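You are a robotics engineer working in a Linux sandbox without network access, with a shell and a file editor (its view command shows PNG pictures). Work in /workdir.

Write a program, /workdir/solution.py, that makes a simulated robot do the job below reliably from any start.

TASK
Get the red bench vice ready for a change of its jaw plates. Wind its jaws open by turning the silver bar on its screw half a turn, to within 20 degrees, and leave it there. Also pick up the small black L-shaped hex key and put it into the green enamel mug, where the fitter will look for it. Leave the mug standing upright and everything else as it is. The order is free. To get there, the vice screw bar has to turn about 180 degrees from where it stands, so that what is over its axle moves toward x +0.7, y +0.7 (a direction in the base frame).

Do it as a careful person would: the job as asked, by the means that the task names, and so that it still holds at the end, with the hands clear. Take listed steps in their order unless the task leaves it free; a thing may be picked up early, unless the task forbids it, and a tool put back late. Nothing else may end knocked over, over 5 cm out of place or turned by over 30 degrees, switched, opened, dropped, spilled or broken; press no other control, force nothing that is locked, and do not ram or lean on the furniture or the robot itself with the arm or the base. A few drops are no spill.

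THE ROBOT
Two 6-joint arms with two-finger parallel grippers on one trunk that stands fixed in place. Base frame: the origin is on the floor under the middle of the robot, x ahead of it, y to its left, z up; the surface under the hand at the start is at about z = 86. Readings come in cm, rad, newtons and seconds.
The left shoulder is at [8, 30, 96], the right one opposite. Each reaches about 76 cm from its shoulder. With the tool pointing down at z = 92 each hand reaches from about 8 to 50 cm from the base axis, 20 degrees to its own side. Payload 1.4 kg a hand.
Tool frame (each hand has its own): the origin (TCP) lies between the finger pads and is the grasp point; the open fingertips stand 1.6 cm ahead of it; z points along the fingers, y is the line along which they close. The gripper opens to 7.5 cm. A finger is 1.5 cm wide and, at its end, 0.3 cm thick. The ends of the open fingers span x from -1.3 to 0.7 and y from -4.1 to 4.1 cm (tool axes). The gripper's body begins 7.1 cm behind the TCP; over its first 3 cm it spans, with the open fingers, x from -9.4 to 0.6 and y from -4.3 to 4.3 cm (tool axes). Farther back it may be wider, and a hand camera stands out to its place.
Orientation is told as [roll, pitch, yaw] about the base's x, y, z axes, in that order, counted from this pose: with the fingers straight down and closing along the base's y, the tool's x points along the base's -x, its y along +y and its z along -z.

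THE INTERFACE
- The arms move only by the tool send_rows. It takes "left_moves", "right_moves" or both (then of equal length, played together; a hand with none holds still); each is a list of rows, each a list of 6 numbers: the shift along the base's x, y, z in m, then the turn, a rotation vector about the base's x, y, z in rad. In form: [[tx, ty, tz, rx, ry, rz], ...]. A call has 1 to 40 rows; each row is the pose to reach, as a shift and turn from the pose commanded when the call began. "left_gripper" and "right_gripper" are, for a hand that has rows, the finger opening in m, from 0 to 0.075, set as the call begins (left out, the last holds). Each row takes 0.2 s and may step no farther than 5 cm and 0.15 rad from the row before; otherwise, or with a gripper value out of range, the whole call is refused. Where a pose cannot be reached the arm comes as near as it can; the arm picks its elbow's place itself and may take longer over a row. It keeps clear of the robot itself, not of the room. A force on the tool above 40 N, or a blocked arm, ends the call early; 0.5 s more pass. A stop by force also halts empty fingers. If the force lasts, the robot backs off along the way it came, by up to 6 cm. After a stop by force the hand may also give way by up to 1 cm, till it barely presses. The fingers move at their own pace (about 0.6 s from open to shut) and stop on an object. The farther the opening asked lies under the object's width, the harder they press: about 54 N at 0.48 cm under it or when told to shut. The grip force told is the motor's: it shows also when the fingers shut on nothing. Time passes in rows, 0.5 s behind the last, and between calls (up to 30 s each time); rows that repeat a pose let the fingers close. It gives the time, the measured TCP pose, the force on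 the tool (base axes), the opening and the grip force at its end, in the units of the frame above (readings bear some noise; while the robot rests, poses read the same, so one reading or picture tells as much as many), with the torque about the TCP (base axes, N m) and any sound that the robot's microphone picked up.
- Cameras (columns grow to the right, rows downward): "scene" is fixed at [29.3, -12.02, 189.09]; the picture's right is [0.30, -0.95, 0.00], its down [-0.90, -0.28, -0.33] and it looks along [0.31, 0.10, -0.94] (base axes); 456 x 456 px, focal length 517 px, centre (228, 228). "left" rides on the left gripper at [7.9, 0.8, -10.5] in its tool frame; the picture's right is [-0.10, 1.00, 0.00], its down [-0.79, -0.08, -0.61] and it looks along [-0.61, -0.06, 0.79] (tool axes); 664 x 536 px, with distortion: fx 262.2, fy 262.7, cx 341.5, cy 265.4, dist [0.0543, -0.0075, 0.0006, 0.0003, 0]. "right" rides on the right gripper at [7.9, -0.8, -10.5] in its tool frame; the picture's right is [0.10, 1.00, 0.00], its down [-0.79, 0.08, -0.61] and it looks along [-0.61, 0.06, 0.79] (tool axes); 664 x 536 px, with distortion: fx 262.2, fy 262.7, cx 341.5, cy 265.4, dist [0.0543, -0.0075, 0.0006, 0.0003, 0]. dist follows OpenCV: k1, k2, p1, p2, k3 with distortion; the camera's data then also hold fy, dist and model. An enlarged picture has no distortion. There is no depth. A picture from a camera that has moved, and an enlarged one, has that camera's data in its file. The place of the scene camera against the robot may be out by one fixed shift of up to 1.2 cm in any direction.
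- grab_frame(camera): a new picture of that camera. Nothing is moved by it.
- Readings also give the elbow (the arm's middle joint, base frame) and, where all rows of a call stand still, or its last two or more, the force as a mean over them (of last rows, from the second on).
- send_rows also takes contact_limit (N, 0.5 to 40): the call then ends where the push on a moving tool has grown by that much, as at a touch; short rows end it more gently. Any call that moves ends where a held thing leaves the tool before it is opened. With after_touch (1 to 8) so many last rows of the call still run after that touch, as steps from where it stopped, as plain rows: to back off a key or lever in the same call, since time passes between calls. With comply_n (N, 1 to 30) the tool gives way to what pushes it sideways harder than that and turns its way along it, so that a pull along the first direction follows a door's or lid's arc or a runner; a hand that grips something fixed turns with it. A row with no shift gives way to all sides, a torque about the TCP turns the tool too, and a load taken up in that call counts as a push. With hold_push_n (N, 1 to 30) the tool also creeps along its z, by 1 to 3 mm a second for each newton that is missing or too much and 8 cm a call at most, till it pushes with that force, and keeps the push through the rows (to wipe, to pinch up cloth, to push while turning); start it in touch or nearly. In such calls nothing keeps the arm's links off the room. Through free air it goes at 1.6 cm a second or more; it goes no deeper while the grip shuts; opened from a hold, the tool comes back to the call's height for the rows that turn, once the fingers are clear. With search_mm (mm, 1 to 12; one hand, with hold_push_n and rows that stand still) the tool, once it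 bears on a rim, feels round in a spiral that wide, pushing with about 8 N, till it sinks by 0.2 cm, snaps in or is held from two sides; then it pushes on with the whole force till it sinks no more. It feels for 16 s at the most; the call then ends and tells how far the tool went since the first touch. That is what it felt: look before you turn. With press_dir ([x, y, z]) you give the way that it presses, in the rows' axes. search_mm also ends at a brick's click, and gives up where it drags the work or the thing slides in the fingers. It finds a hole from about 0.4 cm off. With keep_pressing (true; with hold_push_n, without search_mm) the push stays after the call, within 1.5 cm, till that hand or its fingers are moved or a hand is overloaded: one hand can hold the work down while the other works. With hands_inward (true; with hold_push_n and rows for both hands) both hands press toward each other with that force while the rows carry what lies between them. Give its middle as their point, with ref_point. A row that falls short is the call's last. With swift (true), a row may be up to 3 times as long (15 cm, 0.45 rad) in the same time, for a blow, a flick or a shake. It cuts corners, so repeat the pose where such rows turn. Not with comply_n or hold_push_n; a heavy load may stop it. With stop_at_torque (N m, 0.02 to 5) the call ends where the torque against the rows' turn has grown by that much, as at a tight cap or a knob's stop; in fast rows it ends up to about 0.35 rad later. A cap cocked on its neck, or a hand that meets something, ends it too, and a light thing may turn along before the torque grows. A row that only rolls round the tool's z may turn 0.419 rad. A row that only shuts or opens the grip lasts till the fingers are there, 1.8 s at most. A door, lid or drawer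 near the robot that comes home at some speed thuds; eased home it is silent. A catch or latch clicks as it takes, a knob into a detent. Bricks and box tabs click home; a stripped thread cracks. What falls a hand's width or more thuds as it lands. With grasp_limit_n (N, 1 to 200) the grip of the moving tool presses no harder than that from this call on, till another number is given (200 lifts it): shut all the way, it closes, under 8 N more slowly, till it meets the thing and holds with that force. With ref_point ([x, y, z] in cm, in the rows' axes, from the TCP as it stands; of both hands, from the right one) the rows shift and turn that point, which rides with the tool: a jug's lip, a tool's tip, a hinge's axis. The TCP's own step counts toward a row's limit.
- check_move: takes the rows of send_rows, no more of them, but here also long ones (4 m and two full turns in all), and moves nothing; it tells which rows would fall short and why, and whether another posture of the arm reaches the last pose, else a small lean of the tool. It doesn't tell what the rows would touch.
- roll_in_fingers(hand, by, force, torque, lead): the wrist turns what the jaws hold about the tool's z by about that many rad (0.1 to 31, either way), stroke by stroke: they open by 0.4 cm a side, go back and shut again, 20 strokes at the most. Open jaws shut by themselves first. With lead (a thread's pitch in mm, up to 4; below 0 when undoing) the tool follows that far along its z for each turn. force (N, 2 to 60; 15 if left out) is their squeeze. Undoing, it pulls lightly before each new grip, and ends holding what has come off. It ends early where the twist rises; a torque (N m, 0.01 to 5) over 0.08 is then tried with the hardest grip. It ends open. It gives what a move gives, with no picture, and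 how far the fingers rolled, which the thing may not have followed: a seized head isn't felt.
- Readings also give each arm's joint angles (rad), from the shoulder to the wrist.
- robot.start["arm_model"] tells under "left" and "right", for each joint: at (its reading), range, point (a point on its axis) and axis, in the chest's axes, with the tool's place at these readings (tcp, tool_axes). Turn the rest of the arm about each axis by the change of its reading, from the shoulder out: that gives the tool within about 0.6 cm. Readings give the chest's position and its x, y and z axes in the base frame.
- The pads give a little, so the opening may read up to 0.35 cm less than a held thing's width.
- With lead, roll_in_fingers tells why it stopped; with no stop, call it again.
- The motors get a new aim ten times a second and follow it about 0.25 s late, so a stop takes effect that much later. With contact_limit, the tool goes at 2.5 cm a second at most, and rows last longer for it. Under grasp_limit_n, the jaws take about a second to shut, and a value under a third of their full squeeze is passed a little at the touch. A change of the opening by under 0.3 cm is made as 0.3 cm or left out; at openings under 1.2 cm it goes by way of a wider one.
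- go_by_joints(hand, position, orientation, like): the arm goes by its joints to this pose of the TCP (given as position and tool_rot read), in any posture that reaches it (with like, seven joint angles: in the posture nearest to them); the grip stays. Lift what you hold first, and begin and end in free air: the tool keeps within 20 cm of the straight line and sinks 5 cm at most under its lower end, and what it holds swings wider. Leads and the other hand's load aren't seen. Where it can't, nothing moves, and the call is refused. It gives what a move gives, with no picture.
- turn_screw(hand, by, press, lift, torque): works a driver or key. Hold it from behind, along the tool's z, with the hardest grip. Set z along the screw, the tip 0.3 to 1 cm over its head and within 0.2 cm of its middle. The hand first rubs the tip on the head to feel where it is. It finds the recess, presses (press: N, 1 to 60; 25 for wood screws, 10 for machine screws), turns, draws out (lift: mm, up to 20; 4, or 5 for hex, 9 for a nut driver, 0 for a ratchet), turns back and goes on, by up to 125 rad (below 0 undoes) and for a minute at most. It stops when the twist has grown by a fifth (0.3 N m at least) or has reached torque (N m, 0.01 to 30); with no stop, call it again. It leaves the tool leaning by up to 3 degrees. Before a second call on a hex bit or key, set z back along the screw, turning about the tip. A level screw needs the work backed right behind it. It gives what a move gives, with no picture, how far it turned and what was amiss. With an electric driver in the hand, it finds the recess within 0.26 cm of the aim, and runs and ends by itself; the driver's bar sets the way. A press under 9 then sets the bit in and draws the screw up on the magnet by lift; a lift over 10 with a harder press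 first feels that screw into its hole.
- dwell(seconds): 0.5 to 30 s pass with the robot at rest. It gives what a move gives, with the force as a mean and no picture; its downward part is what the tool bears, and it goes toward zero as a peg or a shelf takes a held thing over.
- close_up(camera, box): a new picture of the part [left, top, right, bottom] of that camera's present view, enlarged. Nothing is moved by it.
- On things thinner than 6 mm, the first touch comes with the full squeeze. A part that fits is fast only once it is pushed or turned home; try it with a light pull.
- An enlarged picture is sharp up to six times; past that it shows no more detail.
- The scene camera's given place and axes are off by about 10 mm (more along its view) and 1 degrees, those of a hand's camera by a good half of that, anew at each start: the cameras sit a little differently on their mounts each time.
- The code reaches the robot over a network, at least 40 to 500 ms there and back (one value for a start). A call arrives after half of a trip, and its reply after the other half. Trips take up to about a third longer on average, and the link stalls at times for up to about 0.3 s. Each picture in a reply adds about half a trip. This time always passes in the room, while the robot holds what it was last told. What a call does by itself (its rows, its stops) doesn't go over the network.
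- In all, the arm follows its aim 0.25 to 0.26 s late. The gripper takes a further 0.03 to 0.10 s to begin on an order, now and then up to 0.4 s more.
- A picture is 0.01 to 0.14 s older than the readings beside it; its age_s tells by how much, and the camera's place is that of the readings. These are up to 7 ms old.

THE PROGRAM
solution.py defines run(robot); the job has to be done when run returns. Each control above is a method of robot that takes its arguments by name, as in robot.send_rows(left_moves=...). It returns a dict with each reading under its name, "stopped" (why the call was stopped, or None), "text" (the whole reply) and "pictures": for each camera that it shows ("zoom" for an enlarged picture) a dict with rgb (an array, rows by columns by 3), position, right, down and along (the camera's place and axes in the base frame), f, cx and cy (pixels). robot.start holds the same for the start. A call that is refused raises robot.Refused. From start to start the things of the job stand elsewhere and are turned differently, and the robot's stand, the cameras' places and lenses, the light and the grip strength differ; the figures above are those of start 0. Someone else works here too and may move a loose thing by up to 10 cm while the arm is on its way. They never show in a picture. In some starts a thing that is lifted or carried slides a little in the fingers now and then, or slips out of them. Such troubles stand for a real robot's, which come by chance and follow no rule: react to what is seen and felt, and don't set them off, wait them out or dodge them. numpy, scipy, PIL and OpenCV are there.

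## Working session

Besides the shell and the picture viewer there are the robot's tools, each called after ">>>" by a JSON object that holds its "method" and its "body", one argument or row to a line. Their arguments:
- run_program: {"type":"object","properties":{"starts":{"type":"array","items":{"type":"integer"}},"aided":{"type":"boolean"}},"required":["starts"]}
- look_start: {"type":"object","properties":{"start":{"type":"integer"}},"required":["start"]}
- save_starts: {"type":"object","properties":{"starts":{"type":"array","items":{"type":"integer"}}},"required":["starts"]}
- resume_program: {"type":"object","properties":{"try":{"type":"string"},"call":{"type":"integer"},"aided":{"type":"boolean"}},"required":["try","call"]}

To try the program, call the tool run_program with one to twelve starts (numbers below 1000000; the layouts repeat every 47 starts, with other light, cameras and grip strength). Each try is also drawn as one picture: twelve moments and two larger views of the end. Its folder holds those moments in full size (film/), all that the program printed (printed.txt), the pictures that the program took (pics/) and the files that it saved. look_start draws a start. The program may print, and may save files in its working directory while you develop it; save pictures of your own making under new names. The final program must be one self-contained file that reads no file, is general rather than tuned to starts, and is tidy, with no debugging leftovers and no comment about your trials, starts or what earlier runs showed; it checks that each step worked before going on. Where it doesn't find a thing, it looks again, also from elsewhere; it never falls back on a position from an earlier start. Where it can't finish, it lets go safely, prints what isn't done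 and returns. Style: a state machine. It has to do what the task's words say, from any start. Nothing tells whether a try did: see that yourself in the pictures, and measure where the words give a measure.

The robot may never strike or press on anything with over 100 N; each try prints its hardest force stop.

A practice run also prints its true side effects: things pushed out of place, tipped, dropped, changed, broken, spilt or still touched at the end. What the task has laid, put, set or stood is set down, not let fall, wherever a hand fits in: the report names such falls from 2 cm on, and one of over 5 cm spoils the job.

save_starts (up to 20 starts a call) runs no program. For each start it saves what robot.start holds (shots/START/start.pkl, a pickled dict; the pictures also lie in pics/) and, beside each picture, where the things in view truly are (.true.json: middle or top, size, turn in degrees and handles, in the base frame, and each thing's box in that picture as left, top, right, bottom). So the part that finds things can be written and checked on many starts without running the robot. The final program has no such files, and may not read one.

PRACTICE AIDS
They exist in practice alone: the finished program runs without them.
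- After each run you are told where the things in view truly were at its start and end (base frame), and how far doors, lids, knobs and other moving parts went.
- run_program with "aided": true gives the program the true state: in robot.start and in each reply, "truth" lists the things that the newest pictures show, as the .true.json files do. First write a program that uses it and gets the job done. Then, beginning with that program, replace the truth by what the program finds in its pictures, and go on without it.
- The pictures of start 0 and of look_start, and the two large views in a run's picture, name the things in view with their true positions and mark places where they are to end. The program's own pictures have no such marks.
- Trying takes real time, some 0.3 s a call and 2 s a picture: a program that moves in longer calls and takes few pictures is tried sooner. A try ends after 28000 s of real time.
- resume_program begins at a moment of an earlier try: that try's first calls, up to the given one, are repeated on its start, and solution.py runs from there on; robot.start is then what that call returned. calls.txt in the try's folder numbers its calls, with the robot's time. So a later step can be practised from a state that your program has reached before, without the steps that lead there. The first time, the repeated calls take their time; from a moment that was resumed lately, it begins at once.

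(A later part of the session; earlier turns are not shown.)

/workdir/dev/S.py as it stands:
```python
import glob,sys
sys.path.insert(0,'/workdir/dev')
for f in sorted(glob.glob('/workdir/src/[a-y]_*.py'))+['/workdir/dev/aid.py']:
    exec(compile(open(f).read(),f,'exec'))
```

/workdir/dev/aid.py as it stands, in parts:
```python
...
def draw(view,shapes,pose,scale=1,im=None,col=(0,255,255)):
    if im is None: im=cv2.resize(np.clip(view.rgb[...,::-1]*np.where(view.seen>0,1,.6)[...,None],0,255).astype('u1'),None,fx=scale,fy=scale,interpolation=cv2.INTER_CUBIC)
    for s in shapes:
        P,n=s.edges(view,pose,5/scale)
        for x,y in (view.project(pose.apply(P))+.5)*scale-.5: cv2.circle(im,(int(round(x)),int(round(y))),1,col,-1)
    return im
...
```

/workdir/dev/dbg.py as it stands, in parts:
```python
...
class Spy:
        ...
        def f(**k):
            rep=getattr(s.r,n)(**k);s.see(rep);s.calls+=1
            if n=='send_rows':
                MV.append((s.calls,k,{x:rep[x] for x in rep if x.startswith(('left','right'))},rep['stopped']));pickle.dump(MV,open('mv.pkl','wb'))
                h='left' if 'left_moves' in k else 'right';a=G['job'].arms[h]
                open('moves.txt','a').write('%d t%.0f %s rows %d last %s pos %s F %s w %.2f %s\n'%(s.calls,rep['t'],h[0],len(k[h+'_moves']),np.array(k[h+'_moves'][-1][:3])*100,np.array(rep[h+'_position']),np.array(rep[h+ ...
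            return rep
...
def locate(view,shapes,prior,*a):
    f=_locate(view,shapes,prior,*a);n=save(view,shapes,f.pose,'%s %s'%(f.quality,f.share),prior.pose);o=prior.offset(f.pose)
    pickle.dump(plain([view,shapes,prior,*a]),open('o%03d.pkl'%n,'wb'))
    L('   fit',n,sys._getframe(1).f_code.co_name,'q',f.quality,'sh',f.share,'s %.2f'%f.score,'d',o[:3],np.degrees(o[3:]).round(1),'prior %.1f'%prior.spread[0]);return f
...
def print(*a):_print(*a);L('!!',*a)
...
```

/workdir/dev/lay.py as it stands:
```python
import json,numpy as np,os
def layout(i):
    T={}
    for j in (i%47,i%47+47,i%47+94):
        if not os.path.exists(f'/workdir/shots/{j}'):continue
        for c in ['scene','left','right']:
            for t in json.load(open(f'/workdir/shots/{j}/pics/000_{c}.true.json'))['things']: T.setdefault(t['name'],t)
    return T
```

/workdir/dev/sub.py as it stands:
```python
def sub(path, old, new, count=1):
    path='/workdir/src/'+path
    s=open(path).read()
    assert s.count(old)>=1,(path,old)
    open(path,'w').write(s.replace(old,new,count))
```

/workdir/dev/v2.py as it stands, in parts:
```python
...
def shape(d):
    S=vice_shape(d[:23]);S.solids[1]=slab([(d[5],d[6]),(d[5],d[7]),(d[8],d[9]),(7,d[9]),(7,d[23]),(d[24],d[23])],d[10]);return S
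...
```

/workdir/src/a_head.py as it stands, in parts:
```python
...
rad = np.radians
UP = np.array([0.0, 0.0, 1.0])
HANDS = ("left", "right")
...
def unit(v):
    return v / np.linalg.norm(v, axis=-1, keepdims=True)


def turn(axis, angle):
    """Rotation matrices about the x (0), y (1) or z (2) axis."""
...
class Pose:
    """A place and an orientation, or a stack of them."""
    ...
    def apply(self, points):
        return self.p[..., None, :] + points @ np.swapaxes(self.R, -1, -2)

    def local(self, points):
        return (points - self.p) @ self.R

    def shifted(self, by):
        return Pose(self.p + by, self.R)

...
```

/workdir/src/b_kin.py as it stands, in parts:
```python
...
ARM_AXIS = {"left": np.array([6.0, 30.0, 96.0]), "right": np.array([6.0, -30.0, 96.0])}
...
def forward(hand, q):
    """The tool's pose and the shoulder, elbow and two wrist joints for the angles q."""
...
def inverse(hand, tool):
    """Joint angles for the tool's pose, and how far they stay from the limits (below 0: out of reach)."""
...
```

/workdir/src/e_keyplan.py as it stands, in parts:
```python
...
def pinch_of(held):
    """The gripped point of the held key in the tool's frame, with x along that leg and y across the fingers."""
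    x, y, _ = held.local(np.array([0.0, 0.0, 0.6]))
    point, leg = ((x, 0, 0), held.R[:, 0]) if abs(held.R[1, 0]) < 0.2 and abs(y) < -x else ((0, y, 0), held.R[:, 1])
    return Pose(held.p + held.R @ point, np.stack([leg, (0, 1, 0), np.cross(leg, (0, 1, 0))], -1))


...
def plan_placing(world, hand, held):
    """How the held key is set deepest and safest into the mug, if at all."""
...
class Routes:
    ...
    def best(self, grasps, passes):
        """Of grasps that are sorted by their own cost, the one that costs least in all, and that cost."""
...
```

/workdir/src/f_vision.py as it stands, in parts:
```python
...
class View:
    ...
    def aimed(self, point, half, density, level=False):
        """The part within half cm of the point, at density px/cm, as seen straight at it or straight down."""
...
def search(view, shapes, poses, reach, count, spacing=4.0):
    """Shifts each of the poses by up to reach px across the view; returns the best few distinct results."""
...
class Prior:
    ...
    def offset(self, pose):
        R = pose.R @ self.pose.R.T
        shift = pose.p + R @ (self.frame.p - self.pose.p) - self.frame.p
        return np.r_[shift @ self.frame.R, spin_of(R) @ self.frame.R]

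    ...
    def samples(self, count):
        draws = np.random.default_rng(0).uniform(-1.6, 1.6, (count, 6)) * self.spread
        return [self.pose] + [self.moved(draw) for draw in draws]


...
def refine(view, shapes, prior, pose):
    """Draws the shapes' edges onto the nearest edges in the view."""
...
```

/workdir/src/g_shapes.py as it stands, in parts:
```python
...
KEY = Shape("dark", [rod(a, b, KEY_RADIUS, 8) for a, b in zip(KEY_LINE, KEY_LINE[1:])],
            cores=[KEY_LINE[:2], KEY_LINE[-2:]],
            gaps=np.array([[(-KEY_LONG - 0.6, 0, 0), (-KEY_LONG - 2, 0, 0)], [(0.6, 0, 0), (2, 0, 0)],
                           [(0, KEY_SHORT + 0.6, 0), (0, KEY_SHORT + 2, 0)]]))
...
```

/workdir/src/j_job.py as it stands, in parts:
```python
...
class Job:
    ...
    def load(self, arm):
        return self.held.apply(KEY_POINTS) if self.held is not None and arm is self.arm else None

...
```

View /tmp/t.png

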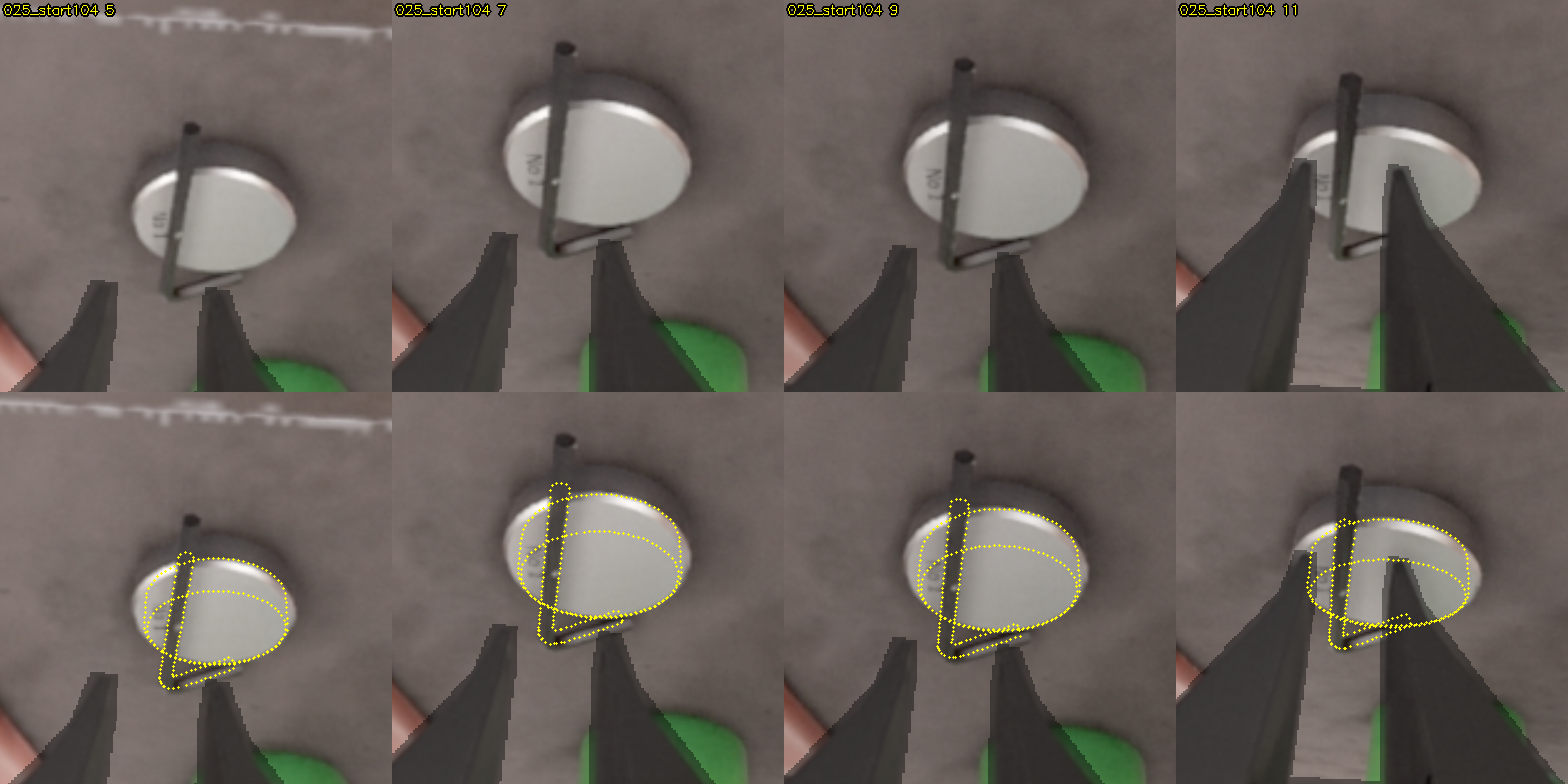

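```bash
cd /workdir/dev; cat > z2.py <<'EOF'
from S import *
import re,time
def locate2(view, shapes, prior, middle, half, density, reach, guesses=50,count=6):
    along, poses = unit(middle - view.pose.p), []
    for pose in prior.samples(guesses):
        shift = pose.p + pose.R @ prior.pose.local(middle) - middle
        poses.append(pose.shifted(along * (shift @ along) - shift))
    starts = search(view.aimed(middle, half + reach, density), shapes, poses, int(reach * density), count)
    fine = view.aimed(middle, half + reach, 1.8 * density)
    return sorted((refine(fine, shapes, prior, start) for start in starts), key=lambda fit: -fit.score)
if __name__=='__main__':
  for d in sorted(glob.glob('/workdir/runs/025_*')):
    txt=open(d+'/log.txt').read()
    for n,p in re.findall(r'fit (\d+) sight .*prior (\S+)',txt):
        if float(p)<.9: continue
        view,shapes,prior,*a=load(d+'/o%03d.pkl'%int(n))
        if shapes[0].cue=='dark':shapes[0]=KEY
        t=time.time();f=locate2(view,shapes,prior,*a)[0];t1=time.time();g=locate2(view,shapes,prior,*a,guesses=250,count=16)[0]
        dd=np.linalg.norm(f.pose.apply(prior.pose.local(a[0])[None])-g.pose.apply(prior.pose.local(a[0])[None]))
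        if dd>.4:print(d[-8:],n,shapes[0].cue,p,f.quality,'%.2f'%f.score,g.quality,'%.2f'%g.score,'d %.1f'%dd,prior.offset(g.pose)*[1,1,1,57,57,57],'%.1f %.1f s'%(t1-t,time.time()-t1),flush=True)
        else: print('.',end='')
EOF
python3 z2.py
```

```text
.....start100 52 any 1.0 [-0.09  0.77] 0.27 [0.83 0.22] 0.49 d 4.4 [-1.26  0.07  1.63 -2.64  0.61 -1.88] 0.3 0.9 s
.............start102 5 dark 2.0 [0.54 0.74] 0.59 [0.61 0.67] 0.60 d 0.4 [ 0.57  1.9  -1.96 -0.25  5.95  3.16] 0.3 0.8 s
...start102 21 red 1.0 [0.54 0.43] 0.50 [0.6  0.24] 0.50 d 1.3 [ 0.15 -0.95 -1.03  1.44 -2.57  1.45] 0.4 1.0 s
........start104 39 red 1.0 [0.66 0.4 ] 0.57 [0.6 0.5] 0.56 d 0.8 [-1.02  0.09  0.32 -0.99 -0.12  2.17] 0.4 1.0 s
..start105 20 red 1.0 [0.45 0.43] 0.34 [0.53 0.57] 0.43 d 0.7 [ 0.28  0.09  0.57  0.96  5.86 -5.98] 0.5 1.1 s
.........._start95 61 red 1.0 [0.53 0.59] 0.44 [0.56 0.59] 0.45 d 0.7 [ 1.28 -1.13  0.26  2.66  4.54 -1.84] 0.5 1.1 s
..._start96 13 any 1.0 [0.82 0.59] 0.73 [0.87 0.56] 0.75 d 0.4 [ 0.01 -0.53 -0.2   1.62  0.98 -0.51] 0.2 0.4 s
...................
```

```bash
cd /workdir/dev; cat > z3.py <<'EOF'
from S import *
view,shapes,prior,*a=load('/workdir/runs/025_start104/o005.pkl');shapes[0]=KEY
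f=locate(view,shapes,prior,*a);middle,half,density,reach=a
m=f.pose.apply(prior.pose.local(middle)[None])[0];along=unit(m-view.pose.p)
fine=view.aimed(middle,half+reach,1.8*density)
ims=[]
for d in (0,1.5,2.5,3.5):
    st=search(view.aimed(middle,half+reach,density),shapes,[f.pose.shifted(-d*along)],10,2)
    for s in st[:1]:
        g=refine(fine,shapes,prior,s);print(d,g.quality,'%.2f'%g.score,prior.offset(g.pose)*[1,1,1,57,57,57])
        z=view.aimed(m,7,28);ims.append(draw(z,shapes,g.pose))
print(prior.pose.p,prior.pose.apply(shapes[1].curves[0]).mean(0))
cv2.imwrite('/tmp/t.png',np.hstack(ims))
EOF
python3 z3.py; grep -A4 "^APPROACH_KEY t25" ../runs/025_start104/log.txt | tail -1
```

```text
0 [0.78 0.54] 0.66 [ 2.65 -2.09 -0.26  0.07  2.43 -0.2 ]
1.5 [0.79 0.55] 0.67 [ 2.59 -2.02 -0.24 -0.05  2.31 -0.17]
2.5 [0.66 0.54] 0.60 [ 1.26 -0.21  0.07 -3.71  0.37 -0.55]
3.5 [0.68 0.53] 0.61 [ 1.14 -0.15  0.05 -3.73 -0.1  -0.51]
[ 40.72 -45.41  87.67] [ 39.25 -40.88  87.4 ]
   arm r shift [0.   0.   0.14] twist [-0.1 -2.5  0.2] scene [ 2.67 -2.08  0.  ] w 2.20 cpu 3
```

View /tmp/t.png

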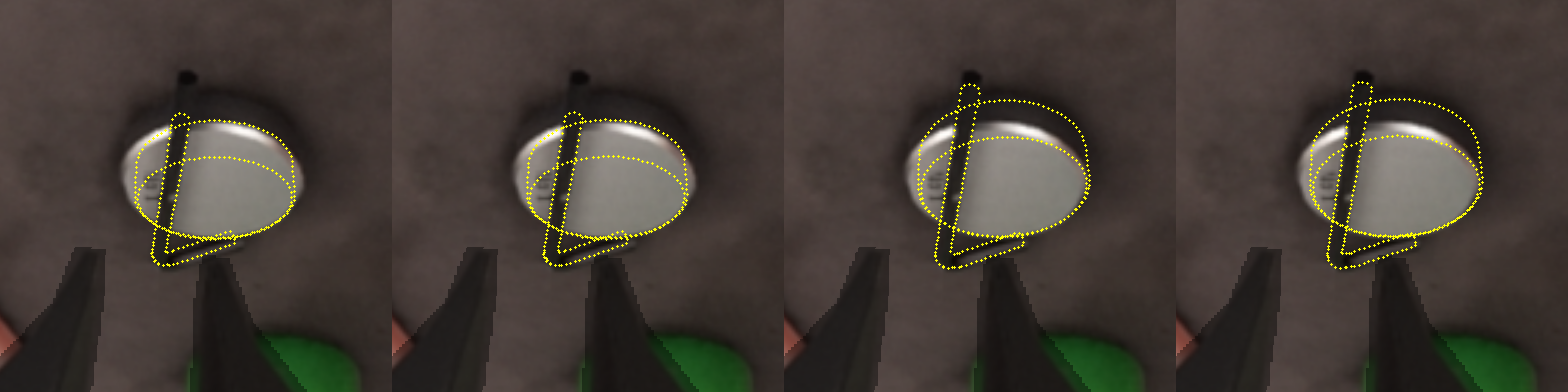

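```bash
cd /workdir/dev; sed -i 's/for d in (0,1.5,2.5,3.5)/for d in (4,4.5,5,6)/' z3.py; python3 z3.py; python3 - <<'EOF'
import json,glob,collections
c=collections.Counter()
for f in glob.glob('/workdir/shots/*/pics/*scene*.true.json'):
    T=json.load(open(f));T=T if isinstance(T,list) else T.get('things',T)
    for t in T:
        if t['name'] in('hardness sample','hex key'):c[t['name'],tuple(t['size'])]+=1
print(c)
EOF
```

```text
4 [0.74 0.52] 0.63 [ 0.69  0.18 -0.05 -4.14 -1.78 -0.55]
4.5 [0.74 0.51] 0.63 [ 0.66  0.23  0.06 -3.95 -1.5  -0.58]
5 [0.74 0.51] 0.63 [ 0.59  0.28  0.12 -3.99 -1.57 -0.49]
6 [0.7  0.44] 0.59 [ 0.34  0.58  0.74 -2.92 -0.44 -0.39]
[ 40.72 -45.41  87.67] [ 39.25 -40.88  87.4 ]
Counter({('hex key', (9.5, 3.6, 0.5)): 60, ('hardness sample', (5.6, 5.6, 1.4)): 59})
```

View /tmp/t.png

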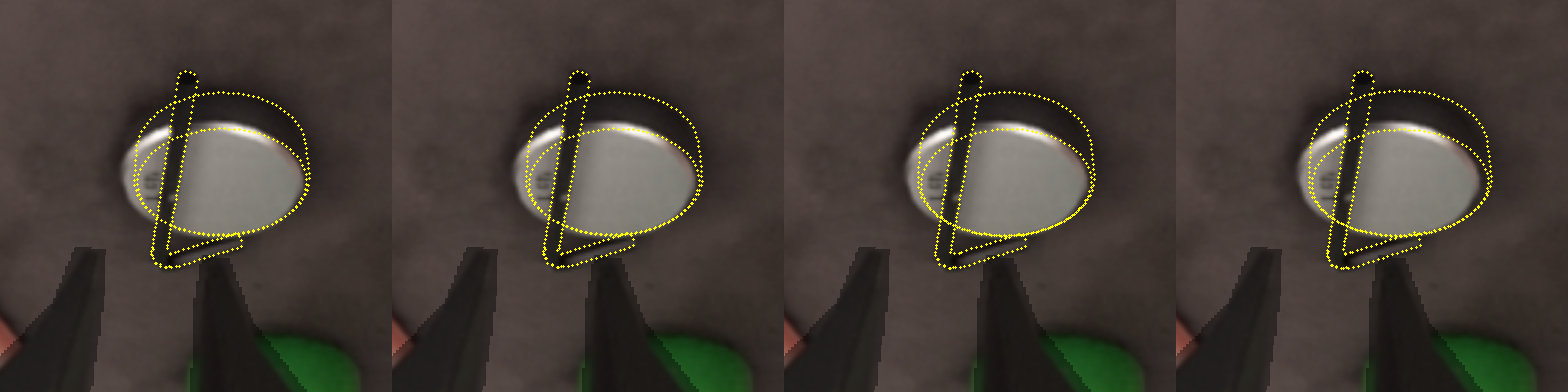

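```bash
cd /workdir/dev; cat > z4.py <<'EOF'
from S import *
MV=pickle.load(open('/workdir/runs/025_start99/mv.pkl','rb'))
for c,k,r,s in MV:
    if 44<=c<=82:
        h='left' if 'left_moves' in k else 'right'
        if h=='left':print(c,len(k[h+'_moves']),np.array(k[h+'_moves'][-1])*[100,100,100,57,57,57],np.array(r[h+'_position']),np.array(r[h+'_joint angles']),np.array(r[h+'_force']))
F=[]
for f in glob.glob('/workdir/runs/02[2-5]*/mv.pkl'):
    MV=pickle.load(open(f,'rb'));x=[]
    for c,k,r,s in MV:
        h='left' if 'left_moves' in k else 'right'
        if len(k[h+'_moves'])>8:x.append(np.linalg.norm(r[h+'_force']))
    F.append((f[14:-7],np.percentile(x,[50,90,100]).round()))
print(*F[-16:],sep='\n')
EOF
python3 z4.py; grep -n "^63\b" ../runs/025_start99/calls.txt | cut -c1-300
```

```text
44 14 [ 34.31 -14.63  11.27  16.87 -63.87 -29.93] [ 58.96  15.52 110.96] [ 0.38  0.31  0.    1.4   0.26  1.86 -0.42] [-7.3  4.4 -4.3]
49 9 [ 4.51  0.15 -2.21  1.09  1.6   2.03] [ 63.49  15.16 109.31] [ 0.36  0.5   0.    1.19  0.29  1.87 -0.43] [-5.9  1.5 -3.1]
52 4 [ 1.88  0.08 -0.84 -1.81  0.46 -0.65] [ 65.41  15.46 108.55] [ 0.34  0.58  0.    1.1   0.31  1.83 -0.42] [-7.8  2.3 -4.1]
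55 4 [ 1.53 -0.01 -0.17  0.68 -1.18 -0.98] [ 66.93  15.39 108.32] [ 0.33  0.64  0.    1.02  0.31  1.81 -0.44] [-1.9 -0.5  0.1]
56 4 [0. 0. 0. 0. 0. 0.] [ 66.96  15.39 108.35] [ 0.33  0.64  0.    1.02  0.3   1.81 -0.44] [0.  0.1 0.8]
59 6 [-6.29  0.28  2.78 -0.37 -0.21  0.3 ] [ 61.15  15.78 109.84] [ 0.36  0.39  0.    1.33  0.27  1.84 -0.42] [ 5.9 -2.   1.9]
63 14 [ 20.61  19.17  -5.95  54.62 -11.96  -9.68] [ 80.33  33.28 110.02] [ 0.03  1.22  0.    0.26  0.2   1.64 -1.44] [-2.5 -0.8  2.6]
65 21 [-55.56  -3.51  -9.34 -62.05  62.76  62.73] [24.81 29.75 98.76] [-0.01 -0.21  0.    1.98  1.31  1.54 -0.02] [-0.2  0.1 -0.1]
68 22 [ 56.63   5.07   5.57  63.49 -59.5  -66.22] [ 81.46  34.22 103.68] [ 0.01  1.31  0.    0.28  0.18  1.61 -1.51] [-3.9 -1.4  1. ]
73 9 [ -1.06   0.9    0.22  -0.57  -1.53 -14.22] [ 80.33  35.65 104.97] [-0.08  1.06  0.    0.75 -0.08  1.29 -1.56] [-1.5 -1.  -0.4]
76 2 [ 0.98 -0.47 -0.93 -0.78  1.6   0.36] [ 81.25  35.82 103.7 ] [-0.08  1.15  0.    0.59  0.01  1.29 -1.55] [-9.7 -0.3 -1. ]
77 2 [-0.21 -0.33  2.14  0.53 -1.48 -0.26] [ 81.2   35.55 103.78] [-0.08  1.15  0.    0.59  0.03  1.29 -1.55] [ 0.1  0.2 -2.2]
80 10 [  0.06  -0.05 -11.15  -0.58   1.17   0.13] [81.13 34.77 95.36] [-0.07  1.19  0.    0.85 -0.29  1.29 -1.55] [0.7 0.8 2.1]
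81 2 [ 0.17  1.39  0.07  0.62 -0.18  0.99] [81.24 35.51 94.82] [-0.08  1.21  0.    0.83 -0.29  1.29 -1.55] [-9.4 -1.2  1.6]
82 4 [0. 0. 0. 0. 0. 0.] [81.19 35.85 94.9 ] [-0.08  1.21  0.    0.83 -0.29  1.29 -1.55] [-7.1 -1.2  1.5]
('025_start98', array([ 3.,  8., 15.]))
('025_start101', array([ 5., 12., 13.]))
('024_start26', array([ 5.,  9., 16.]))
('023_start36', array([ 5., 10., 13.]))
('025_start95', array([ 4., 11., 13.]))
('025_start94', array([ 5.,  9., 15.]))
('024_start6', array([ 4.,  8., 13.]))
('025_start105', array([ 5.,  6., 10.]))
('025_start100', array([ 5.,  8., 15.]))
('025_start97', array([ 5., 11., 15.]))
('025_start102', array([ 4.,  7., 16.]))
('023_start6', array([ 4.,  9., 16.]))
('023_start5', array([ 3.,  9., 15.]))
('023_start26', array([ 4.,  7., 15.]))
('024_start36', array([ 4., 10., 11.]))
('022_start45', array([ 5., 10., 16.]))
63:63 120.1 s send_rows
```

```bash
cd /workdir/dev; cat > z5.py <<'EOF'
from S import *
def torques(h,r):
    R=Rotation.from_euler("xyz", r[h+"_tool_rot"]).as_matrix() @ np.diag([-1.0, 1.0, -1.0]);P=Pose(np.array(r[h+'_position']),R)
    q=inverse(h,P)[0];_,(s,e,p,w)=forward(h,q);y=turn(2,q[0])[:,1];F,T=np.array(r[h+'_force']),np.array(r[h+'_torque'])
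    return np.array([a@(np.cross((P.p-o)/100,F)+T) for a,o in((UP,ARM_AXIS[h]),(y,s),(y,e),(y,p))])
for d in sys.argv[1:]:
    MV=pickle.load(open('/workdir/runs/%s/mv.pkl'%d,'rb'));long=[];short=[]
    for c,k,r,s in MV:
        h='left' if 'left_moves' in k else 'right';t=torques(h,r)
        (long if len(k[h+'_moves'])>8 else short).append((c,h,t))
    for h in HANDS:
        L=np.abs([t for c,g,t in long if g==h]);m=np.percentile(L,80,axis=0)
        print(d,h[0],'p80',m,'max',L.max(0),' over:',' '.join('%d:%.1f'%(c,(np.abs(t)/m)[:3].max()) for c,g,t in short if g==h and (np.abs(t)/m)[:3].max()>1.5))
EOF
python3 z5.py 025_start104 025_start95 025_start96 025_start97 025_start99 025_start102
```

```text
025_start104 l p80 [1.11 1.49 1.59 1.24] max [4.38 6.07 2.41 1.73]  over: 132:1.7
025_start104 r p80 [0.56 0.71 1.76 0.95] max [1.29 1.82 2.25 1.41]  over: 33:1.7 36:5.1 37:7.0 38:8.7 39:9.9 69:4.7 70:5.8 71:7.4 72:9.5 73:9.0 84:2.6 85:1.5 86:2.7 87:4.1 92:1.8 93:1.8 94:2.6
025_start95 l p80 [0.54 1.34 2.79 2.1 ] max [1.52 1.92 3.51 3.  ]  over: 123:1.8 173:1.8 185:1.9
025_start95 r p80 [1.15 0.75 1.02 0.74] max [2.82 0.99 1.95 1.37]  over: 206:1.6 213:2.7 214:2.8
025_start96 l p80 [0.86 1.26 1.46 0.89] max [1.27 1.85 2.12 1.35]  over: 72:1.7 87:1.8 88:1.5
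025_start96 r p80 [1.19 1.31 2.57 1.52] max [1.31 1.75 2.95 2.4 ]  over: 56:2.9 57:1.6
025_start97 l p80 [0.21 0.74 1.86 1.23] max [0.22 0.86 2.25 1.53]  over: 3:1.7
025_start97 r p80 [1.01 0.99 1.77 1.1 ] max [2.09 1.68 3.36 2.68]  over: 27:1.6 87:1.6 95:1.5 99:2.1 100:2.8 101:1.7
025_start99 l p80 [0.63 1.13 1.82 1.23] max [1.24 2.36 2.78 1.91]  over: 
025_start99 r p80 [0.8  1.06 1.24 0.94] max [2.07 3.82 2.23 1.48]  over: 24:2.8 58:2.2 97:2.0 98:1.9 106:6.4 107:7.4 108:7.1 109:7.0 120:2.1 121:1.7 122:2.1
025_start102 l p80 [0.72 1.55 1.21 0.71] max [1.52 2.37 3.71 3.73]  over: 69:2.8 70:2.6
025_start102 r p80 [0.37 1.26 2.06 1.21] max [0.89 1.55 2.54 1.89]  over: 54:3.0
```

```bash
cd /workdir/runs; f(){ cut -c1-150 025_start$1/log.txt | grep -v "arm [lr] shift\|calibrate\|RECOVER\|placing\|findkey\|inmug" | sed 's/ prior.*//'; }; echo == 100; f 100 | head -95
```

```text
== 100
PREPARE t0 call 0
SURVEY t24 call 14
APPROACH_KEY t24 call 33
   fit 18 sight q [0.82 0.65] sh [1. 1.] s 0.73 d [ 0.49 -1.43  0.77] [-4.8  1.3  2.6]
   fit 19 adjust_key q [0.82] sh [1.] s 0.82 d [-0.01 -0.01 -0.  ] [ 0.1  0.3 -0.3]
   grasp left at [-8.6 -0.   0. ] leg in tool [-0.71  0.    0.71] y.z 0.00 open 2.2 bite 0.80 cost 0.7
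APPROACH_KEY t59 call 36
   fit 20 sight q [0.57 0.67] sh [1. 1.] s 0.61 d [ 0.09 -0.22 -0.12] [-0.2 -0.1  1. ]
   fit 21 adjust_key q [0.61] sh [1.] s 0.60 d [ 0.25 -0.01  0.01] [ 0.3 -1.3  0.7]
   grasp left at [-8.6  0.   0. ] leg in tool [-0.71  0.    0.71] y.z 0.00 open 2.2 bite 0.80 cost 0.6
GRASP_KEY t119 call 40
   fit 22 sight q [0.41 0.69] sh [1. 1.] s 0.52 d [ 0.19 -0.05 -0.  ] [ 0.4  0.2 -0.8]
   fit 23 sight q [0.4  0.66] sh [1. 1.] s 0.50 d [ 0.18  0.3  -0.06] [0.4 0.1 0.1]
   fit 24 sight q [0.53 0.72] sh [0.76 0.78] s 0.53 d [-0.    0.02 -0.03] [-0.9 -0.4  1.4]
   fit 25 find_held_key q [0.67] sh [0.42] s 0.43 d [0.09 0.01 0.  ] [-9.6 -0.1  0.4]
CARRY_KEY t132 call 54
OFFER_KEY t132 call 54
   fit 26 find_held_key q [0.7] sh [0.46] s 0.47 d [ 0.13 -0.   -0.  ] [-5.6  0.7 -0.2]
   grasp right at [-0.   2.8  0. ] leg in tool [-0.71  0.   -0.71] y.z -0.93 open 3.0 bite 1.60 cost 1.1
TAKE_KEY t143 call 57
   fit 27 sight q [0.72 0.62] sh [1. 1.] s 0.65 d [ 1.44  0.37 -0.06] [-0.1  0.1  3.5]
   fit 28 find_held_key q [0.71] sh [0.82] s 0.64 d [-0.16 -0.01  0.05] [-3.9  1.5 -0.8]
   fit 29 sight q [0.71 0.61] sh [1. 1.] s 0.66 d [ 0.03 -0.01 -0.02] [ 0.1 -0.1  0.3]
   fit 30 sight q [0.64 0.66] sh [1. 1.] s 0.65 d [ 0.05  0.3  -0.02] [0.4 0.5 0.1]
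   fit 31 sight q [0.7  0.66] sh [1. 1.] s 0.68 d [-0.01  0.14 -0.01] [ 0.2 -0.1  0.2]
   fit 32 find_held_key q [0.54] sh [0.81] s 0.48 d [ 0.15  0.01 -0.03] [ 5.6 -5.   0.2]
CARRY_KEY t171 call 77
   fit 33 sight q [0.81 0.77] sh [1.   0.65] s 0.73 d [-0.38 -0.16 -0.83] [ 2.4  0.7 -0.3]
   fit 34 find_held_key q [0.84] sh [0.83] s 0.76 d [-0.06  0.   -0.11] [0.  1.9 0.1]
INSERT_KEY t180 call 83
OFFER_KEY t180 call 83
   fit 35 find_held_key q [0.66] sh [0.83] s 0.60 d [-0.09  0.02  0.04] [-0.7  2.5 -0.7]
   grasp left at [-8.4  0.  -0. ] leg in tool [0.87 0.   0.5 ] y.z 0.68 open 3.0 bite 1.60 cost 0.7
TAKE_KEY t190 call 87
   fit 36 sight q [0.82 0.85] sh [0.71 1.  ] s 0.76 d [-1.04 -1.07 -0.25] [-0.1 -0.1 -1.9]
   fit 37 find_held_key q [0.89] sh [0.9] s 0.84 d [ 0.01 -0.03  0.17] [ 0.1  0.8 -0.8]
   fit 38 sight q [0.82 0.88] sh [0.73 1.  ] s 0.79 d [-0.07  0.02  0.03] [ 0.  -0.1  0. ]
   fit 39 sight q [0.89 0.86] sh [0.89 1.  ] s 0.85 d [ 0.16  0.01 -0.09] [ 0.3 -0.3  0.6]
   fit 40 sight q [0.87 0.87] sh [0.87 1.  ] s 0.83 d [ 0.12  0.41 -0.03] [ 0.3 -0.5  1.2]
   fit 41 find_held_key q [0.87] sh [0.8] s 0.77 d [-0.41 -0.03 -0.05] [-1.7  0.5  0.1]
CARRY_KEY t222 call 106
OFFER_KEY t222 call 106
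   fit 42 find_held_key q [0.92] sh [0.81] s 0.83 d [ 0.01 -0.04 -0.02] [ 1.7 -0.5  0.1]
   grasp right at [-0.   2.8  0. ] leg in tool [-0.71  0.   -0.71] y.z 0.01 open 3.0 bite 1.60 cost 1.0
TAKE_KEY t246 call 109
   fit 43 sight q [0.8  0.63] sh [0.87 1.  ] s 0.66 d [ 1.33 -0.94 -1.31] [ 0.4 -1.3  2.3]
   fit 44 find_held_key q [0.89] sh [0.85] s 0.81 d [ 0.21 -0.07 -0.27] [-1.  -3.9  0.3]
   fit 45 sight q [0.78 0.74] sh [0.4 1. ] s 0.62 d [ 0.03 -0.02 -0.03] [ 0.2 -0.   0. ]
   fit 46 sight q [0.89 0.81] sh [0.62 1.  ] s 0.74 d [0.12 0.76 0.39] [-1.1  0.4 -0.1]
   fit 47 sight q [0.83 0.83] sh [0.46 1.  ] s 0.68 d [-0.09  0.53  0.07] [-0.1  0.6  0.2]
   fit 48 find_held_key q [0.87] sh [0.87] s 0.81 d [ 0.06  0.03 -0.05] [-7.2 -0.4 -0.4]
CARRY_KEY t278 call 128
OFFER_KEY t278 call 128
   fit 49 find_held_key q [0.84] sh [0.86] s 0.78 d [ 0.14 -0.05 -0.01] [6.8 8.5 0.9]
   grasp left at [-8.2  0.   0. ] leg in tool [0.97 0.   0.26] y.z 0.91 open 3.0 bite 1.60 cost 0.3
CARRY_KEY t286 call 131
OFFER_KEY t286 call 131
   fit 50 find_held_key q [0.87] sh [0.87] s 0.81 d [-0.1   0.04 -0.05] [-3.2 -7.4 -0.2]
   grasp left at [-8.6 -0.2 -0. ] leg in tool [0.7  0.01 0.71] y.z -0.17 open 3.0 bite 1.60 cost 0.4
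CARRY_KEY t294 call 134
OFFER_KEY t294 call 134
   fit 51 find_held_key q [0.87] sh [0.87] s 0.81 d [-0.13  0.15 -0.05] [-2.8 -6.6 -0.5]
   grasp left at [-8.1  0.1  0. ] leg in tool [0.97 0.   0.26] y.z 0.64 open 3.0 bite 1.60 cost 0.2
TAKE_KEY t301 call 137
   fit 52 sight q [-0.09  0.77] sh [1. 1.] s 0.27 d [-1.33 -1.14 -2.31] [ 4.3 -3.7 -2. ]
!! TAKE_KEY: the other hand is not where it was seen before
CARRY_KEY t311 call 142
OFFER_KEY t311 call 142
   fit 53 find_held_key q [0.79] sh [0.87] s 0.73 d [0.04 0.34 0.02] [ 3.7 -1.4 -0.8]
   grasp left at [-8.4  0.7  0. ] leg in tool [ 0.85 -0.02  0.53] y.z -0.88 open 3.0 bite 1.60 cost 0.7
TAKE_KEY t328 call 148
!! TAKE_KEY: no free way for the left arm
CARRY_KEY t331 call 149
OFFER_KEY t331 call 149
   fit 54 find_held_key q [0.68] sh [0.88] s 0.63 d [0.17 0.68 0.08] [ 1.1 -5.5 -1.2]
   grasp left at [-8.7  1.7 -0. ] leg in tool [ 0.89 -0.09  0.46] y.z -0.43 open 3.0 bite 1.60 cost 0.3
TAKE_KEY t343 call 152
   fit 55 sight q [0.67] sh [1.] s 0.65 d [-0.42  0.16 -1.4 ] [2.4 4.6 0.1]
   fit 56 find_held_key q [0.32] sh [0.92] s 0.27 d [2.45 1.42 1.6 ] [13.3 -3.1 -0. ]
   fit 57 find_held_key q [0.18] sh [0.9] s 0.12 d [2.51 1.31 1.47] [-31.9   1.3  -0.2]
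   fit 58 find_held_key q [0.43] sh [0.76] s 0.29 d [ 0.83  0.72 -3.49] [-6.9 24.9  1.5]
   fit 59 find_held_key q [0.12] sh [0.74] s 0.08 d [2.39 0.27 1.43] [-22.5   5.3  -0.2]
   fit 60 find_held_key q [0.12] sh [0.67] s 0.07 d [ 1.58 -0.08 -0.26] [-0.6 32.4 -0.3]
   fit 61 find_held_key q [0.44] sh [0.48] s 0.26 d [ 1.64 -0.44 -0.43] [-33.5 -29.3  -0. ]
   fit 62 sight q [0.65 0.61] sh [1. 1.] s 0.59 d [-0.01  0.35 -0.54] [-1.5 -0.6  0.8]
   fit 63 sight q [0.78 0.73] sh [1. 1.] s 0.73 d [ 0.24 -0.36 -0.05] [-2.5  0.5 -0.2]
   fit 64 sight q [0.79 0.71] sh [1.   0.96] s 0.74 d [ 0.27 -0.13 -0.14] [-1.  -0.9  0.3]
!! TAKE_KEY: the other hand missed the key
CARRY_KEY t370 call 168
OFFER_KEY t370 call 168
!! OFFER_KEY: the key does not get to the mug from this hold
   grasp left at [-10.    3.7  -0.2] leg in tool [0.97 0.1  0.37] y.z 0.80 open 3.0 bite 1.60 cost 0.3
SURVEY t402 call 174
APPROACH_KEY t406 call 184
   fit 71 sight q [0.76 0.79] sh [1. 1.] s 0.76 d [-0.74  0.04  0.37] [ 1.9  0.8 -2.5]
```

```bash
cd /workdir/dev; python3 - <<'EOF'
from sub import sub
sub('e_keyplan.py','''    return Pose(held.p + held.R @ point, np.stack(''','''    leg = unit(leg * (1, 0, 1))
    return Pose(held.p + held.R @ point, np.stack(''')
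EOF
grep "placing\|^[A-Z]" ../runs/025_start100/log.txt | head -32 | tr '\n' ';' | cut -c1-900; echo; ls ../runs/025_start100/world* | head -12 | tr '\n' ' '; cat p3.py; cat > z6.py <<'EOF'
from S import *
w=load('/workdir/runs/025_start100/world106.pkl');print(w.mug,w.handle,w.vice.p,w.clutter and [c[0].p for c in w.clutter])
for hand in HANDS:
  for x in (-8.4,-7,-5):
    for roll in (0,180):
      row=[]
      for a in range(-60,241,15):
        leg=np.array([np.cos(rad(a)),0,np.sin(rad(a))]);R=np.stack([leg,[0,1,0],np.cross(leg,[0,1,0])],-1)@turn(0,rad(roll))
        held=Pose(np.array([0,0,.6])-R@[x,0,0],R);p=plan_placing(w,hand,held);row.append('%4.1f'%p.cost if p else '   -')
      print(hand[0],x,'%3d'%roll,*row)
EOF
python3 z6.py
```

```text
PREPARE t0 call 0;SURVEY t24 call 14;APPROACH_KEY t24 call 33;APPROACH_KEY t59 call 36;GRASP_KEY t119 call 40;CARRY_KEY t132 call 54;   placing None;OFFER_KEY t132 call 54;TAKE_KEY t143 call 57;CARRY_KEY t171 call 77;   placing lift 1.9 cost 2.4;INSERT_KEY t180 call 83;   placing None;OFFER_KEY t180 call 83;TAKE_KEY t190 call 87;CARRY_KEY t222 call 106;   placing None;OFFER_KEY t222 call 106;TAKE_KEY t246 call 109;CARRY_KEY t278 call 128;   placing None;OFFER_KEY t278 call 128;CARRY_KEY t286 call 131;   placing None;OFFER_KEY t286 call 131;CARRY_KEY t294 call 134;   placing None;OFFER_KEY t294 call 134;TAKE_KEY t301 call 137;CARRY_KEY t311 call 142;   placing None;OFFER_KEY t311 call 142;

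../runs/025_start100/world014.pkl ../runs/025_start100/world033.pkl ../runs/025_start100/world036.pkl ../runs/025_start100/world040.pkl ../runs/025_start100/world054.pkl ../runs/025_start100/world057.pkl ../runs/025_start100/world077.pkl ../runs/025_start100/world083.pkl ../runs/025_start100/world087.pkl ../runs/025_start100/world106.pkl ../runs/025_start100/world109.pkl ../runs/025_start100/world128.pkl from S import *
from lay import layout
import time
def desc(g): return '%s x%.0f c%.1f'%(g.hand[0],g.held.local(pinch_of(g.held).p)[0],g.cost)
def chain(w,g):
    s=desc(g)
    for _ in range(3):
        p=plan_placing(w,g.hand,g.held)
        if p and p.cost<=1.5*HAND_OVER_COST: return s+' l%.1f c%.1f'%(p.lift,p.cost)
        o,g,c=plan_hand_over(w,g.hand,g.held)
        if p and p.cost<c: return s+' l%.1f c%.1f'%(p.lift,p.cost)
        if o is None:return s+' NOHAND'
        s+=' > %s d%.0f '%(o.p.round(),w.inside_bench(o.p))+desc(g)
    return s+' LOOP'
if __name__=='__main__':
  for i in map(int,sys.argv[1:]):
    w=truth_world(layout(i).values());t=time.time()
    if w.mug is None or w.key is None or w.disc is None: continue
    g=plan_pick(w,HANDS,USUAL_WAYS)
    print(i,g and chain(w,g),'%.0fs'%(time.time()-t),end=' | ',flush=True)
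[80.17  6.83 86.  ] -0.04808709682926873 [53.13 15.37 90.6 ] [array([107.88, -21.62,  86.  ]), array([89.38, 15.23, 86.  ]), array([ 79.85, -22.51,  86.  ])]
l -8.4   0    -    -    -    -    -  5.5  4.9  5.1    -    -    -    -    -    -    -    -    -    -    -    -    -
l -8.4 180    -    -    -    -    -    -  5.8  4.8  6.0    -    -    -    -    -    -    -    -    -    -    -    -
l -7   0    -    -    -    -    -    -  5.9    -    -    -    -    -    -    -    -    -    -    -    -    -    -
l -7 180    -    -    -    -    -    -  6.3    -    -    -    -    -    -    -    -    -    -    -    -    -    -
l -5   0    -    -    -    -    -    -    -    -    -    -    -    -    -    -    -    -    -    -    -    -    -
l -5 180    -    -    -    -    -    -    -    -    -    -    -    -    -    -    -    -    -    -    -    -    -
r -8.4   0    -    -    -    -    -    -    -    -    -    -    -    -    -    -    -    -    -    -    -    -    -
r -8.4 180    -    -    -    -    -    -    -    -    -    -    -    -    -    -    -    -    -    -    -    -    -
r -7   0    -    -    -    -    -    -    -    -    -    -    -    -    -    -    -    -    -    -    -    -    -
r -7 180    -    -    -    -    -    -    -    -    -    -    -    -    -    -    -    -    -    -    -    -    -
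r -5   0    -    -    -    -    -    -    -    -    -    -    -    -    -    -    -    -    -    -    -    -    -
r -5 180    -    -    -    -    -    -    -    -    -    -    -    -    -    -    -    -    -    -    -    -    -
```

```bash
cd /workdir/dev; cat > z7.py <<'EOF'
from S import *
MUG_REACH=99
w=load('/workdir/runs/025_start100/world106.pkl');w.clutter=[];w.handle=0.
for pt,leg0 in (((0,2.7,0),1),((-8.4,0,0),0)):
  for d in (78,80,82,84,86,88):
    w.mug=np.array([6+d,-30,86.]);row=[]
    for a in range(0,360,30):
        leg=np.array([np.cos(rad(a)),0,np.sin(rad(a))]);best=[]
        for roll in rad([0,90,180,270]):
            R=np.stack([leg,[0,1,0],np.cross(leg,[0,1,0])],-1)@turn(0,roll)@(turn(2,-np.pi/2) if leg0 else np.eye(3))
            held=Pose(np.array([0,0,.3])-R@pt,R);p=plan_placing(w,'right',held);best.append(p.cost if p else 99)
        row.append('%4.1f'%min(best) if min(best)<99 else '   -')
    print(pt,d,*row)
EOF
python3 z7.py; cd ../runs;  f(){ cut -c1-150 025_start$1/log.txt | grep -v "arm [lr] shift\|calibrate\|RECOVER\|placing\|findkey\|inmug" | sed 's/ prior.*//'; }; f 95 | head -42
```

```text
(0, 2.7, 0) 78  2.7    -    -    -  3.9  3.8  1.8  1.3  0.9  0.8  1.0  1.8
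(0, 2.7, 0) 80    -    -    -    -    -    -  3.4  2.0  1.5  1.5  1.9  4.3
(0, 2.7, 0) 82    -    -    -    -    -    -    -    -    -  6.0  4.3    -
(0, 2.7, 0) 84    -    -    -    -    -    -    -    -    -    -    -    -
(0, 2.7, 0) 86    -    -    -    -    -    -    -    -    -    -    -    -
(0, 2.7, 0) 88    -    -    -    -    -    -    -    -    -    -    -    -
(-8.4, 0, 0) 78  2.2  1.8  2.4    -    -    -    -    -    -    -    -    -
(-8.4, 0, 0) 80  5.9  2.5  3.7    -    -    -    -    -    -    -    -    -
(-8.4, 0, 0) 82    -  4.3    -    -    -    -    -    -    -    -    -    -
(-8.4, 0, 0) 84    -    -    -    -    -    -    -    -    -    -    -    -
(-8.4, 0, 0) 86    -    -    -    -    -    -    -    -    -    -    -    -
(-8.4, 0, 0) 88    -    -    -    -    -    -    -    -    -    -    -    -
PREPARE t0 call 0
SURVEY t26 call 14
APPROACH_KEY t26 call 20
   fit 5 sight q [0.98 0.69] sh [1. 1.] s 0.84 d [ 1.89 -0.67  1.1 ] [-3.  -2.9  2.1]
   fit 6 adjust_key q [0.97] sh [1.] s 0.97 d [ 0.  0. -0.] [0.  0.  0.2]
   grasp left at [ 0.   2.4 -0. ] leg in tool [ 0.97  0.   -0.26] y.z 0.00 open 2.2 bite 0.60 cost 2.2
APPROACH_KEY t36 call 23
   fit 7 sight q [-0.02  0.62] sh [1. 1.] s 0.24 d [-0.08  0.21  0.38] [ 1.3 -1.1 -0.3]
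!! APPROACH_KEY: the key is not where it was seen before
   grasp left at [ 0.   2.4 -0. ] leg in tool [ 0.97  0.   -0.26] y.z 0.00 open 2.2 bite 0.60 cost 2.2
SURVEY t41 call 26
APPROACH_KEY t46 call 32
   fit 10 sight q [0.86 0.81] sh [1.   0.92] s 0.82 d [-0.08  0.32  0.39] [ 0.2  0.6 -1.4]
   fit 11 adjust_key q [0.87] sh [1.] s 0.87 d [ 0.06 -0.16 -0.  ] [ 0.4  0.1 -0.2]
   drag left [66.94  7.01 87.54] [0.52 2.95 0.  ] cost 23.2
DRAG_KEY t57 call 36
   fit 12 sight q [0.85 0.82] sh [1.   0.95] s 0.83 d [ 0.13  0.15 -0.03] [0.  0.1 0.2]
   fit 13 sight q [0.84 0.78] sh [1. 1.] s 0.82 d [ 0.12 -0.09 -0.01] [-0.1  0.5  0.1]
   fit 14 sight q [0.54 0.73] sh [1. 1.] s 0.62 d [-0.06 -0.06 -0.02] [-0.8 -0.   0.7]
SURVEY t74 call 50
APPROACH_KEY t79 call 56
   fit 17 sight q [0.79 0.85] sh [1. 1.] s 0.81 d [-0.24  0.13  0.07] [-1.1 -2.5 -1.8]
   fit 18 adjust_key q [0.79] sh [1.] s 0.79 d [ 0.01 -0.01  0.  ] [-0.1  0.1  0.1]
   drag left [69.27  7.28 87.67] [-1.39  7.88  0.  ] cost 6.7
DRAG_KEY t90 call 60
   fit 19 sight q [0.75 0.77] sh [0.84 1.  ] s 0.72 d [0.22 0.08 0.14] [-0.3  0.5 -0.7]
   fit 20 sight q [0.76 0.77] sh [0.89 1.  ] s 0.73 d [-0.03  0.24  0.05] [ 0.3 -0.2  0.5]
SURVEY t106 call 73
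APPROACH_KEY t111 call 82
   fit 25 sight q [0.84 0.81] sh [1. 1.] s 0.82 d [-0.18 -0.66 -0.4 ] [ 1.6 -0.3  1.7]
   fit 26 adjust_key q [0.83] sh [1.] s 0.83 d [ 0.03 -0.26 -0.  ] [ 0.3 -0.  -0.1]
   grasp left at [-0.   2.8 -0. ] leg in tool [ 0.71 -0.   -0.71] y.z 0.00 open 2.2 bite 0.30 cost 3.3
GRASP_KEY t126 call 86
   fit 27 sight q [0.86 0.86] sh [1.   0.84] s 0.82 d [-0.22  0.55  0.14] [0.2 0.  1.1]
   fit 28 sight q [0.89 0.83] sh [1.   0.66] s 0.80 d [-0.04  0.08 -0.11] [-0.1 -0.1  0.4]
   fit 29 sight q [0.86 0.76] sh [0.92 0.61] s 0.73 d [ 0.01 -0.06 -0.07] [-0.1  0.1  0.6]
!! GRASP_KEY: the key is not in the fingers
SURVEY t142 call 100
APPROACH_KEY t145 call 108
   fit 34 sight q [0.88 0.89] sh [1. 1.] s 0.88 d [-0.08 -0.33 -0.02] [-0.  -0.3 -1.1]
   fit 35 adjust_key q [0.89] sh [1.] s 0.89 d [ 0.03  0.06 -0.  ] [ 0.4  0.  -0.6]
   grasp left at [-0.   2.8 -0. ] leg in tool [ 0.71 -0.   -0.71] y.z 0.00 open 2.2 bite 0.30 cost 3.3
```

```bash
cd /workdir/runs; cut -c1-150 025_start95/log.txt | grep "grasp \|findkey.* 0\.[789]\|^!!\|^GRASP" | tail -n +6 | cut -c1-110; awk '$1>=92 && $1<=102 || $1>=120 && $1<=128' 025_start95/moves.txt | cut -c1-110; cd ..; D=runs/025_start95; ls $D/o0[2-5]?.jpg | tr '\n' ' ' | sed 's/runs.025_start95.//g'; python3 - <<'EOF'
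import cv2,numpy as np
ims=[]
for n in (26,29,38,47):
    im=cv2.imread('/workdir/runs/025_start95/o%03d.jpg'%n);ims.append(cv2.resize(im[100:330,215:465],None,fx=1.9,fy=1.9) if im.shape[1]>600 else np.zeros((437,475,3),'u1'))
cv2.imwrite('/tmp/t.png',np.hstack(ims))
EOF
```

```text
   findkey 16 5 0.79 [69.72  8.69 86.27] yaw 99
   findkey 23 15 0.75 [68.52 15.25 86.27] yaw 102
   findkey 24 2 0.76 [68.62 15.56 86.27] yaw 99
   grasp left at [-0.   2.8 -0. ] leg in tool [ 0.71 -0.   -0.71] y.z 0.00 open 2.2 bite 0.30 cost 3.3
GRASP_KEY t126 call 86
!! GRASP_KEY: the key is not in the fingers
   findkey 32 15 0.83 [69.18 15.09 86.27] yaw 96
   findkey 33 2 0.82 [68.82 15.22 86.27] yaw 96
   grasp left at [-0.   2.8 -0. ] leg in tool [ 0.71 -0.   -0.71] y.z 0.00 open 2.2 bite 0.30 cost 3.3
GRASP_KEY t159 call 112
!! GRASP_KEY: the key is not in the fingers
   findkey 40 15 0.73 [68.71 15.56 86.27] yaw 92
   findkey 41 2 0.82 [68.73 15.67 86.27] yaw 92
   grasp left at [ 0.   2.7 -0. ] leg in tool [ 0.79  0.   -0.61] y.z 0.00 open 2.2 bite 0.30 cost 3.3
GRASP_KEY t191 call 137
!! GRASP_KEY: the key is not in the fingers
   findkey 49 2 0.82 [68.7  15.94 86.27] yaw 92
   grasp left at [ 0.   2.8 -0. ] leg in tool [ 0.71  0.   -0.71] y.z 0.00 open 2.2 bite 0.30 cost 3.3
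GRASP_KEY t222 call 161
!! Done: the key is in the mug and the bar has turned 183 degrees.
92 t132 l rows 4 last [ 0.22 -0.   -1.85] pos [64.63 15.16 89.42] F [-2.6  0.5  1. ] w 2.21 
95 t135 l rows 2 last [ 0.93 -0.1   0.19] pos [65.44 14.97 89.26] F [-12.5   4.2  -1.2] w 2.21 
96 t136 l rows 2 last [-0.35  0.11 -0.87] pos [65.4  14.96 88.82] F [-3.4  0.2  0.8] w 2.21 
97 t137 l rows 2 last [-0.01  0.   -0.3 ] pos [65.37 15.   88.6 ] F [-5.8  0.8  0.8] w 2.21 
98 t138 l rows 2 last [-0.01  0.   -0.3 ] pos [65.38 15.   88.59] F [-2.3  0.2  1.1] w 2.21 
99 t140 l rows 4 last [0. 0. 0.] pos [65.47 14.99 88.62] F [ 0.8 -0.6  2.6] w 0.00 
100 t142 l rows 5 last [-1.24 -0.76  6.74] pos [64.21 14.73 93.08] F [ 0.7  0.3 -2.1] w 0.00 
101 t145 l rows 15 last [-39.29  15.48   5.89] pos [ 25.29  29.98 100.19] F [-0.2 -1.1 -1. ] w 0.00 
120 t167 l rows 2 last [-0.36  0.1  -0.87] pos [65.56 15.64 88.84] F [-0.9 -0.8  2.2] w 2.21 
121 t168 l rows 2 last [-0.01  0.   -0.3 ] pos [65.57 15.66 88.61] F [ 0.9 -0.8  1.8] w 2.21 
122 t169 l rows 2 last [-0.01  0.   -0.3 ] pos [65.59 15.65 88.57] F [-0.1  0.   2.7] w 2.21 
123 t170 l rows 2 last [-0.01  0.   -0.3 ] pos [65.58 15.65 88.56] F [ 0.2 -0.5  4.3] w 2.21 
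124 t172 l rows 4 last [0. 0. 0.] pos [65.59 15.81 88.53] F [-5.5  0.9  3.2] w 0.00 
125 t174 l rows 5 last [-1.28 -0.91  7.03] pos [64.11 15.24 92.72] F [-0.6  0.8 -2.6] w 0.00 
126 t178 l rows 16 last [-39.17  15.16   6.28] pos [ 25.3   29.89 100.41] F [ 2.7 -0.6  2.4] w 0.00 
o020.jpg o021.jpg o022.jpg o023.jpg o024.jpg o025.jpg o026.jpg o027.jpg o028.jpg o029.jpg o030.jpg o031.jpg o032.jpg o033.jpg o034.jpg o035.jpg o036.jpg o037.jpg o038.jpg o039.jpg o040.jpg o041.jpg o042.jpg o043.jpg o044.jpg o045.jpg o046.jpg o047.jpg o048.jpg o049.jpg o050.jpg o051.jpg o052.jpg o053.jpg o054.jpg o055.jpg o056.jpg o057.jpg o058.jpg o059.jpg 
```

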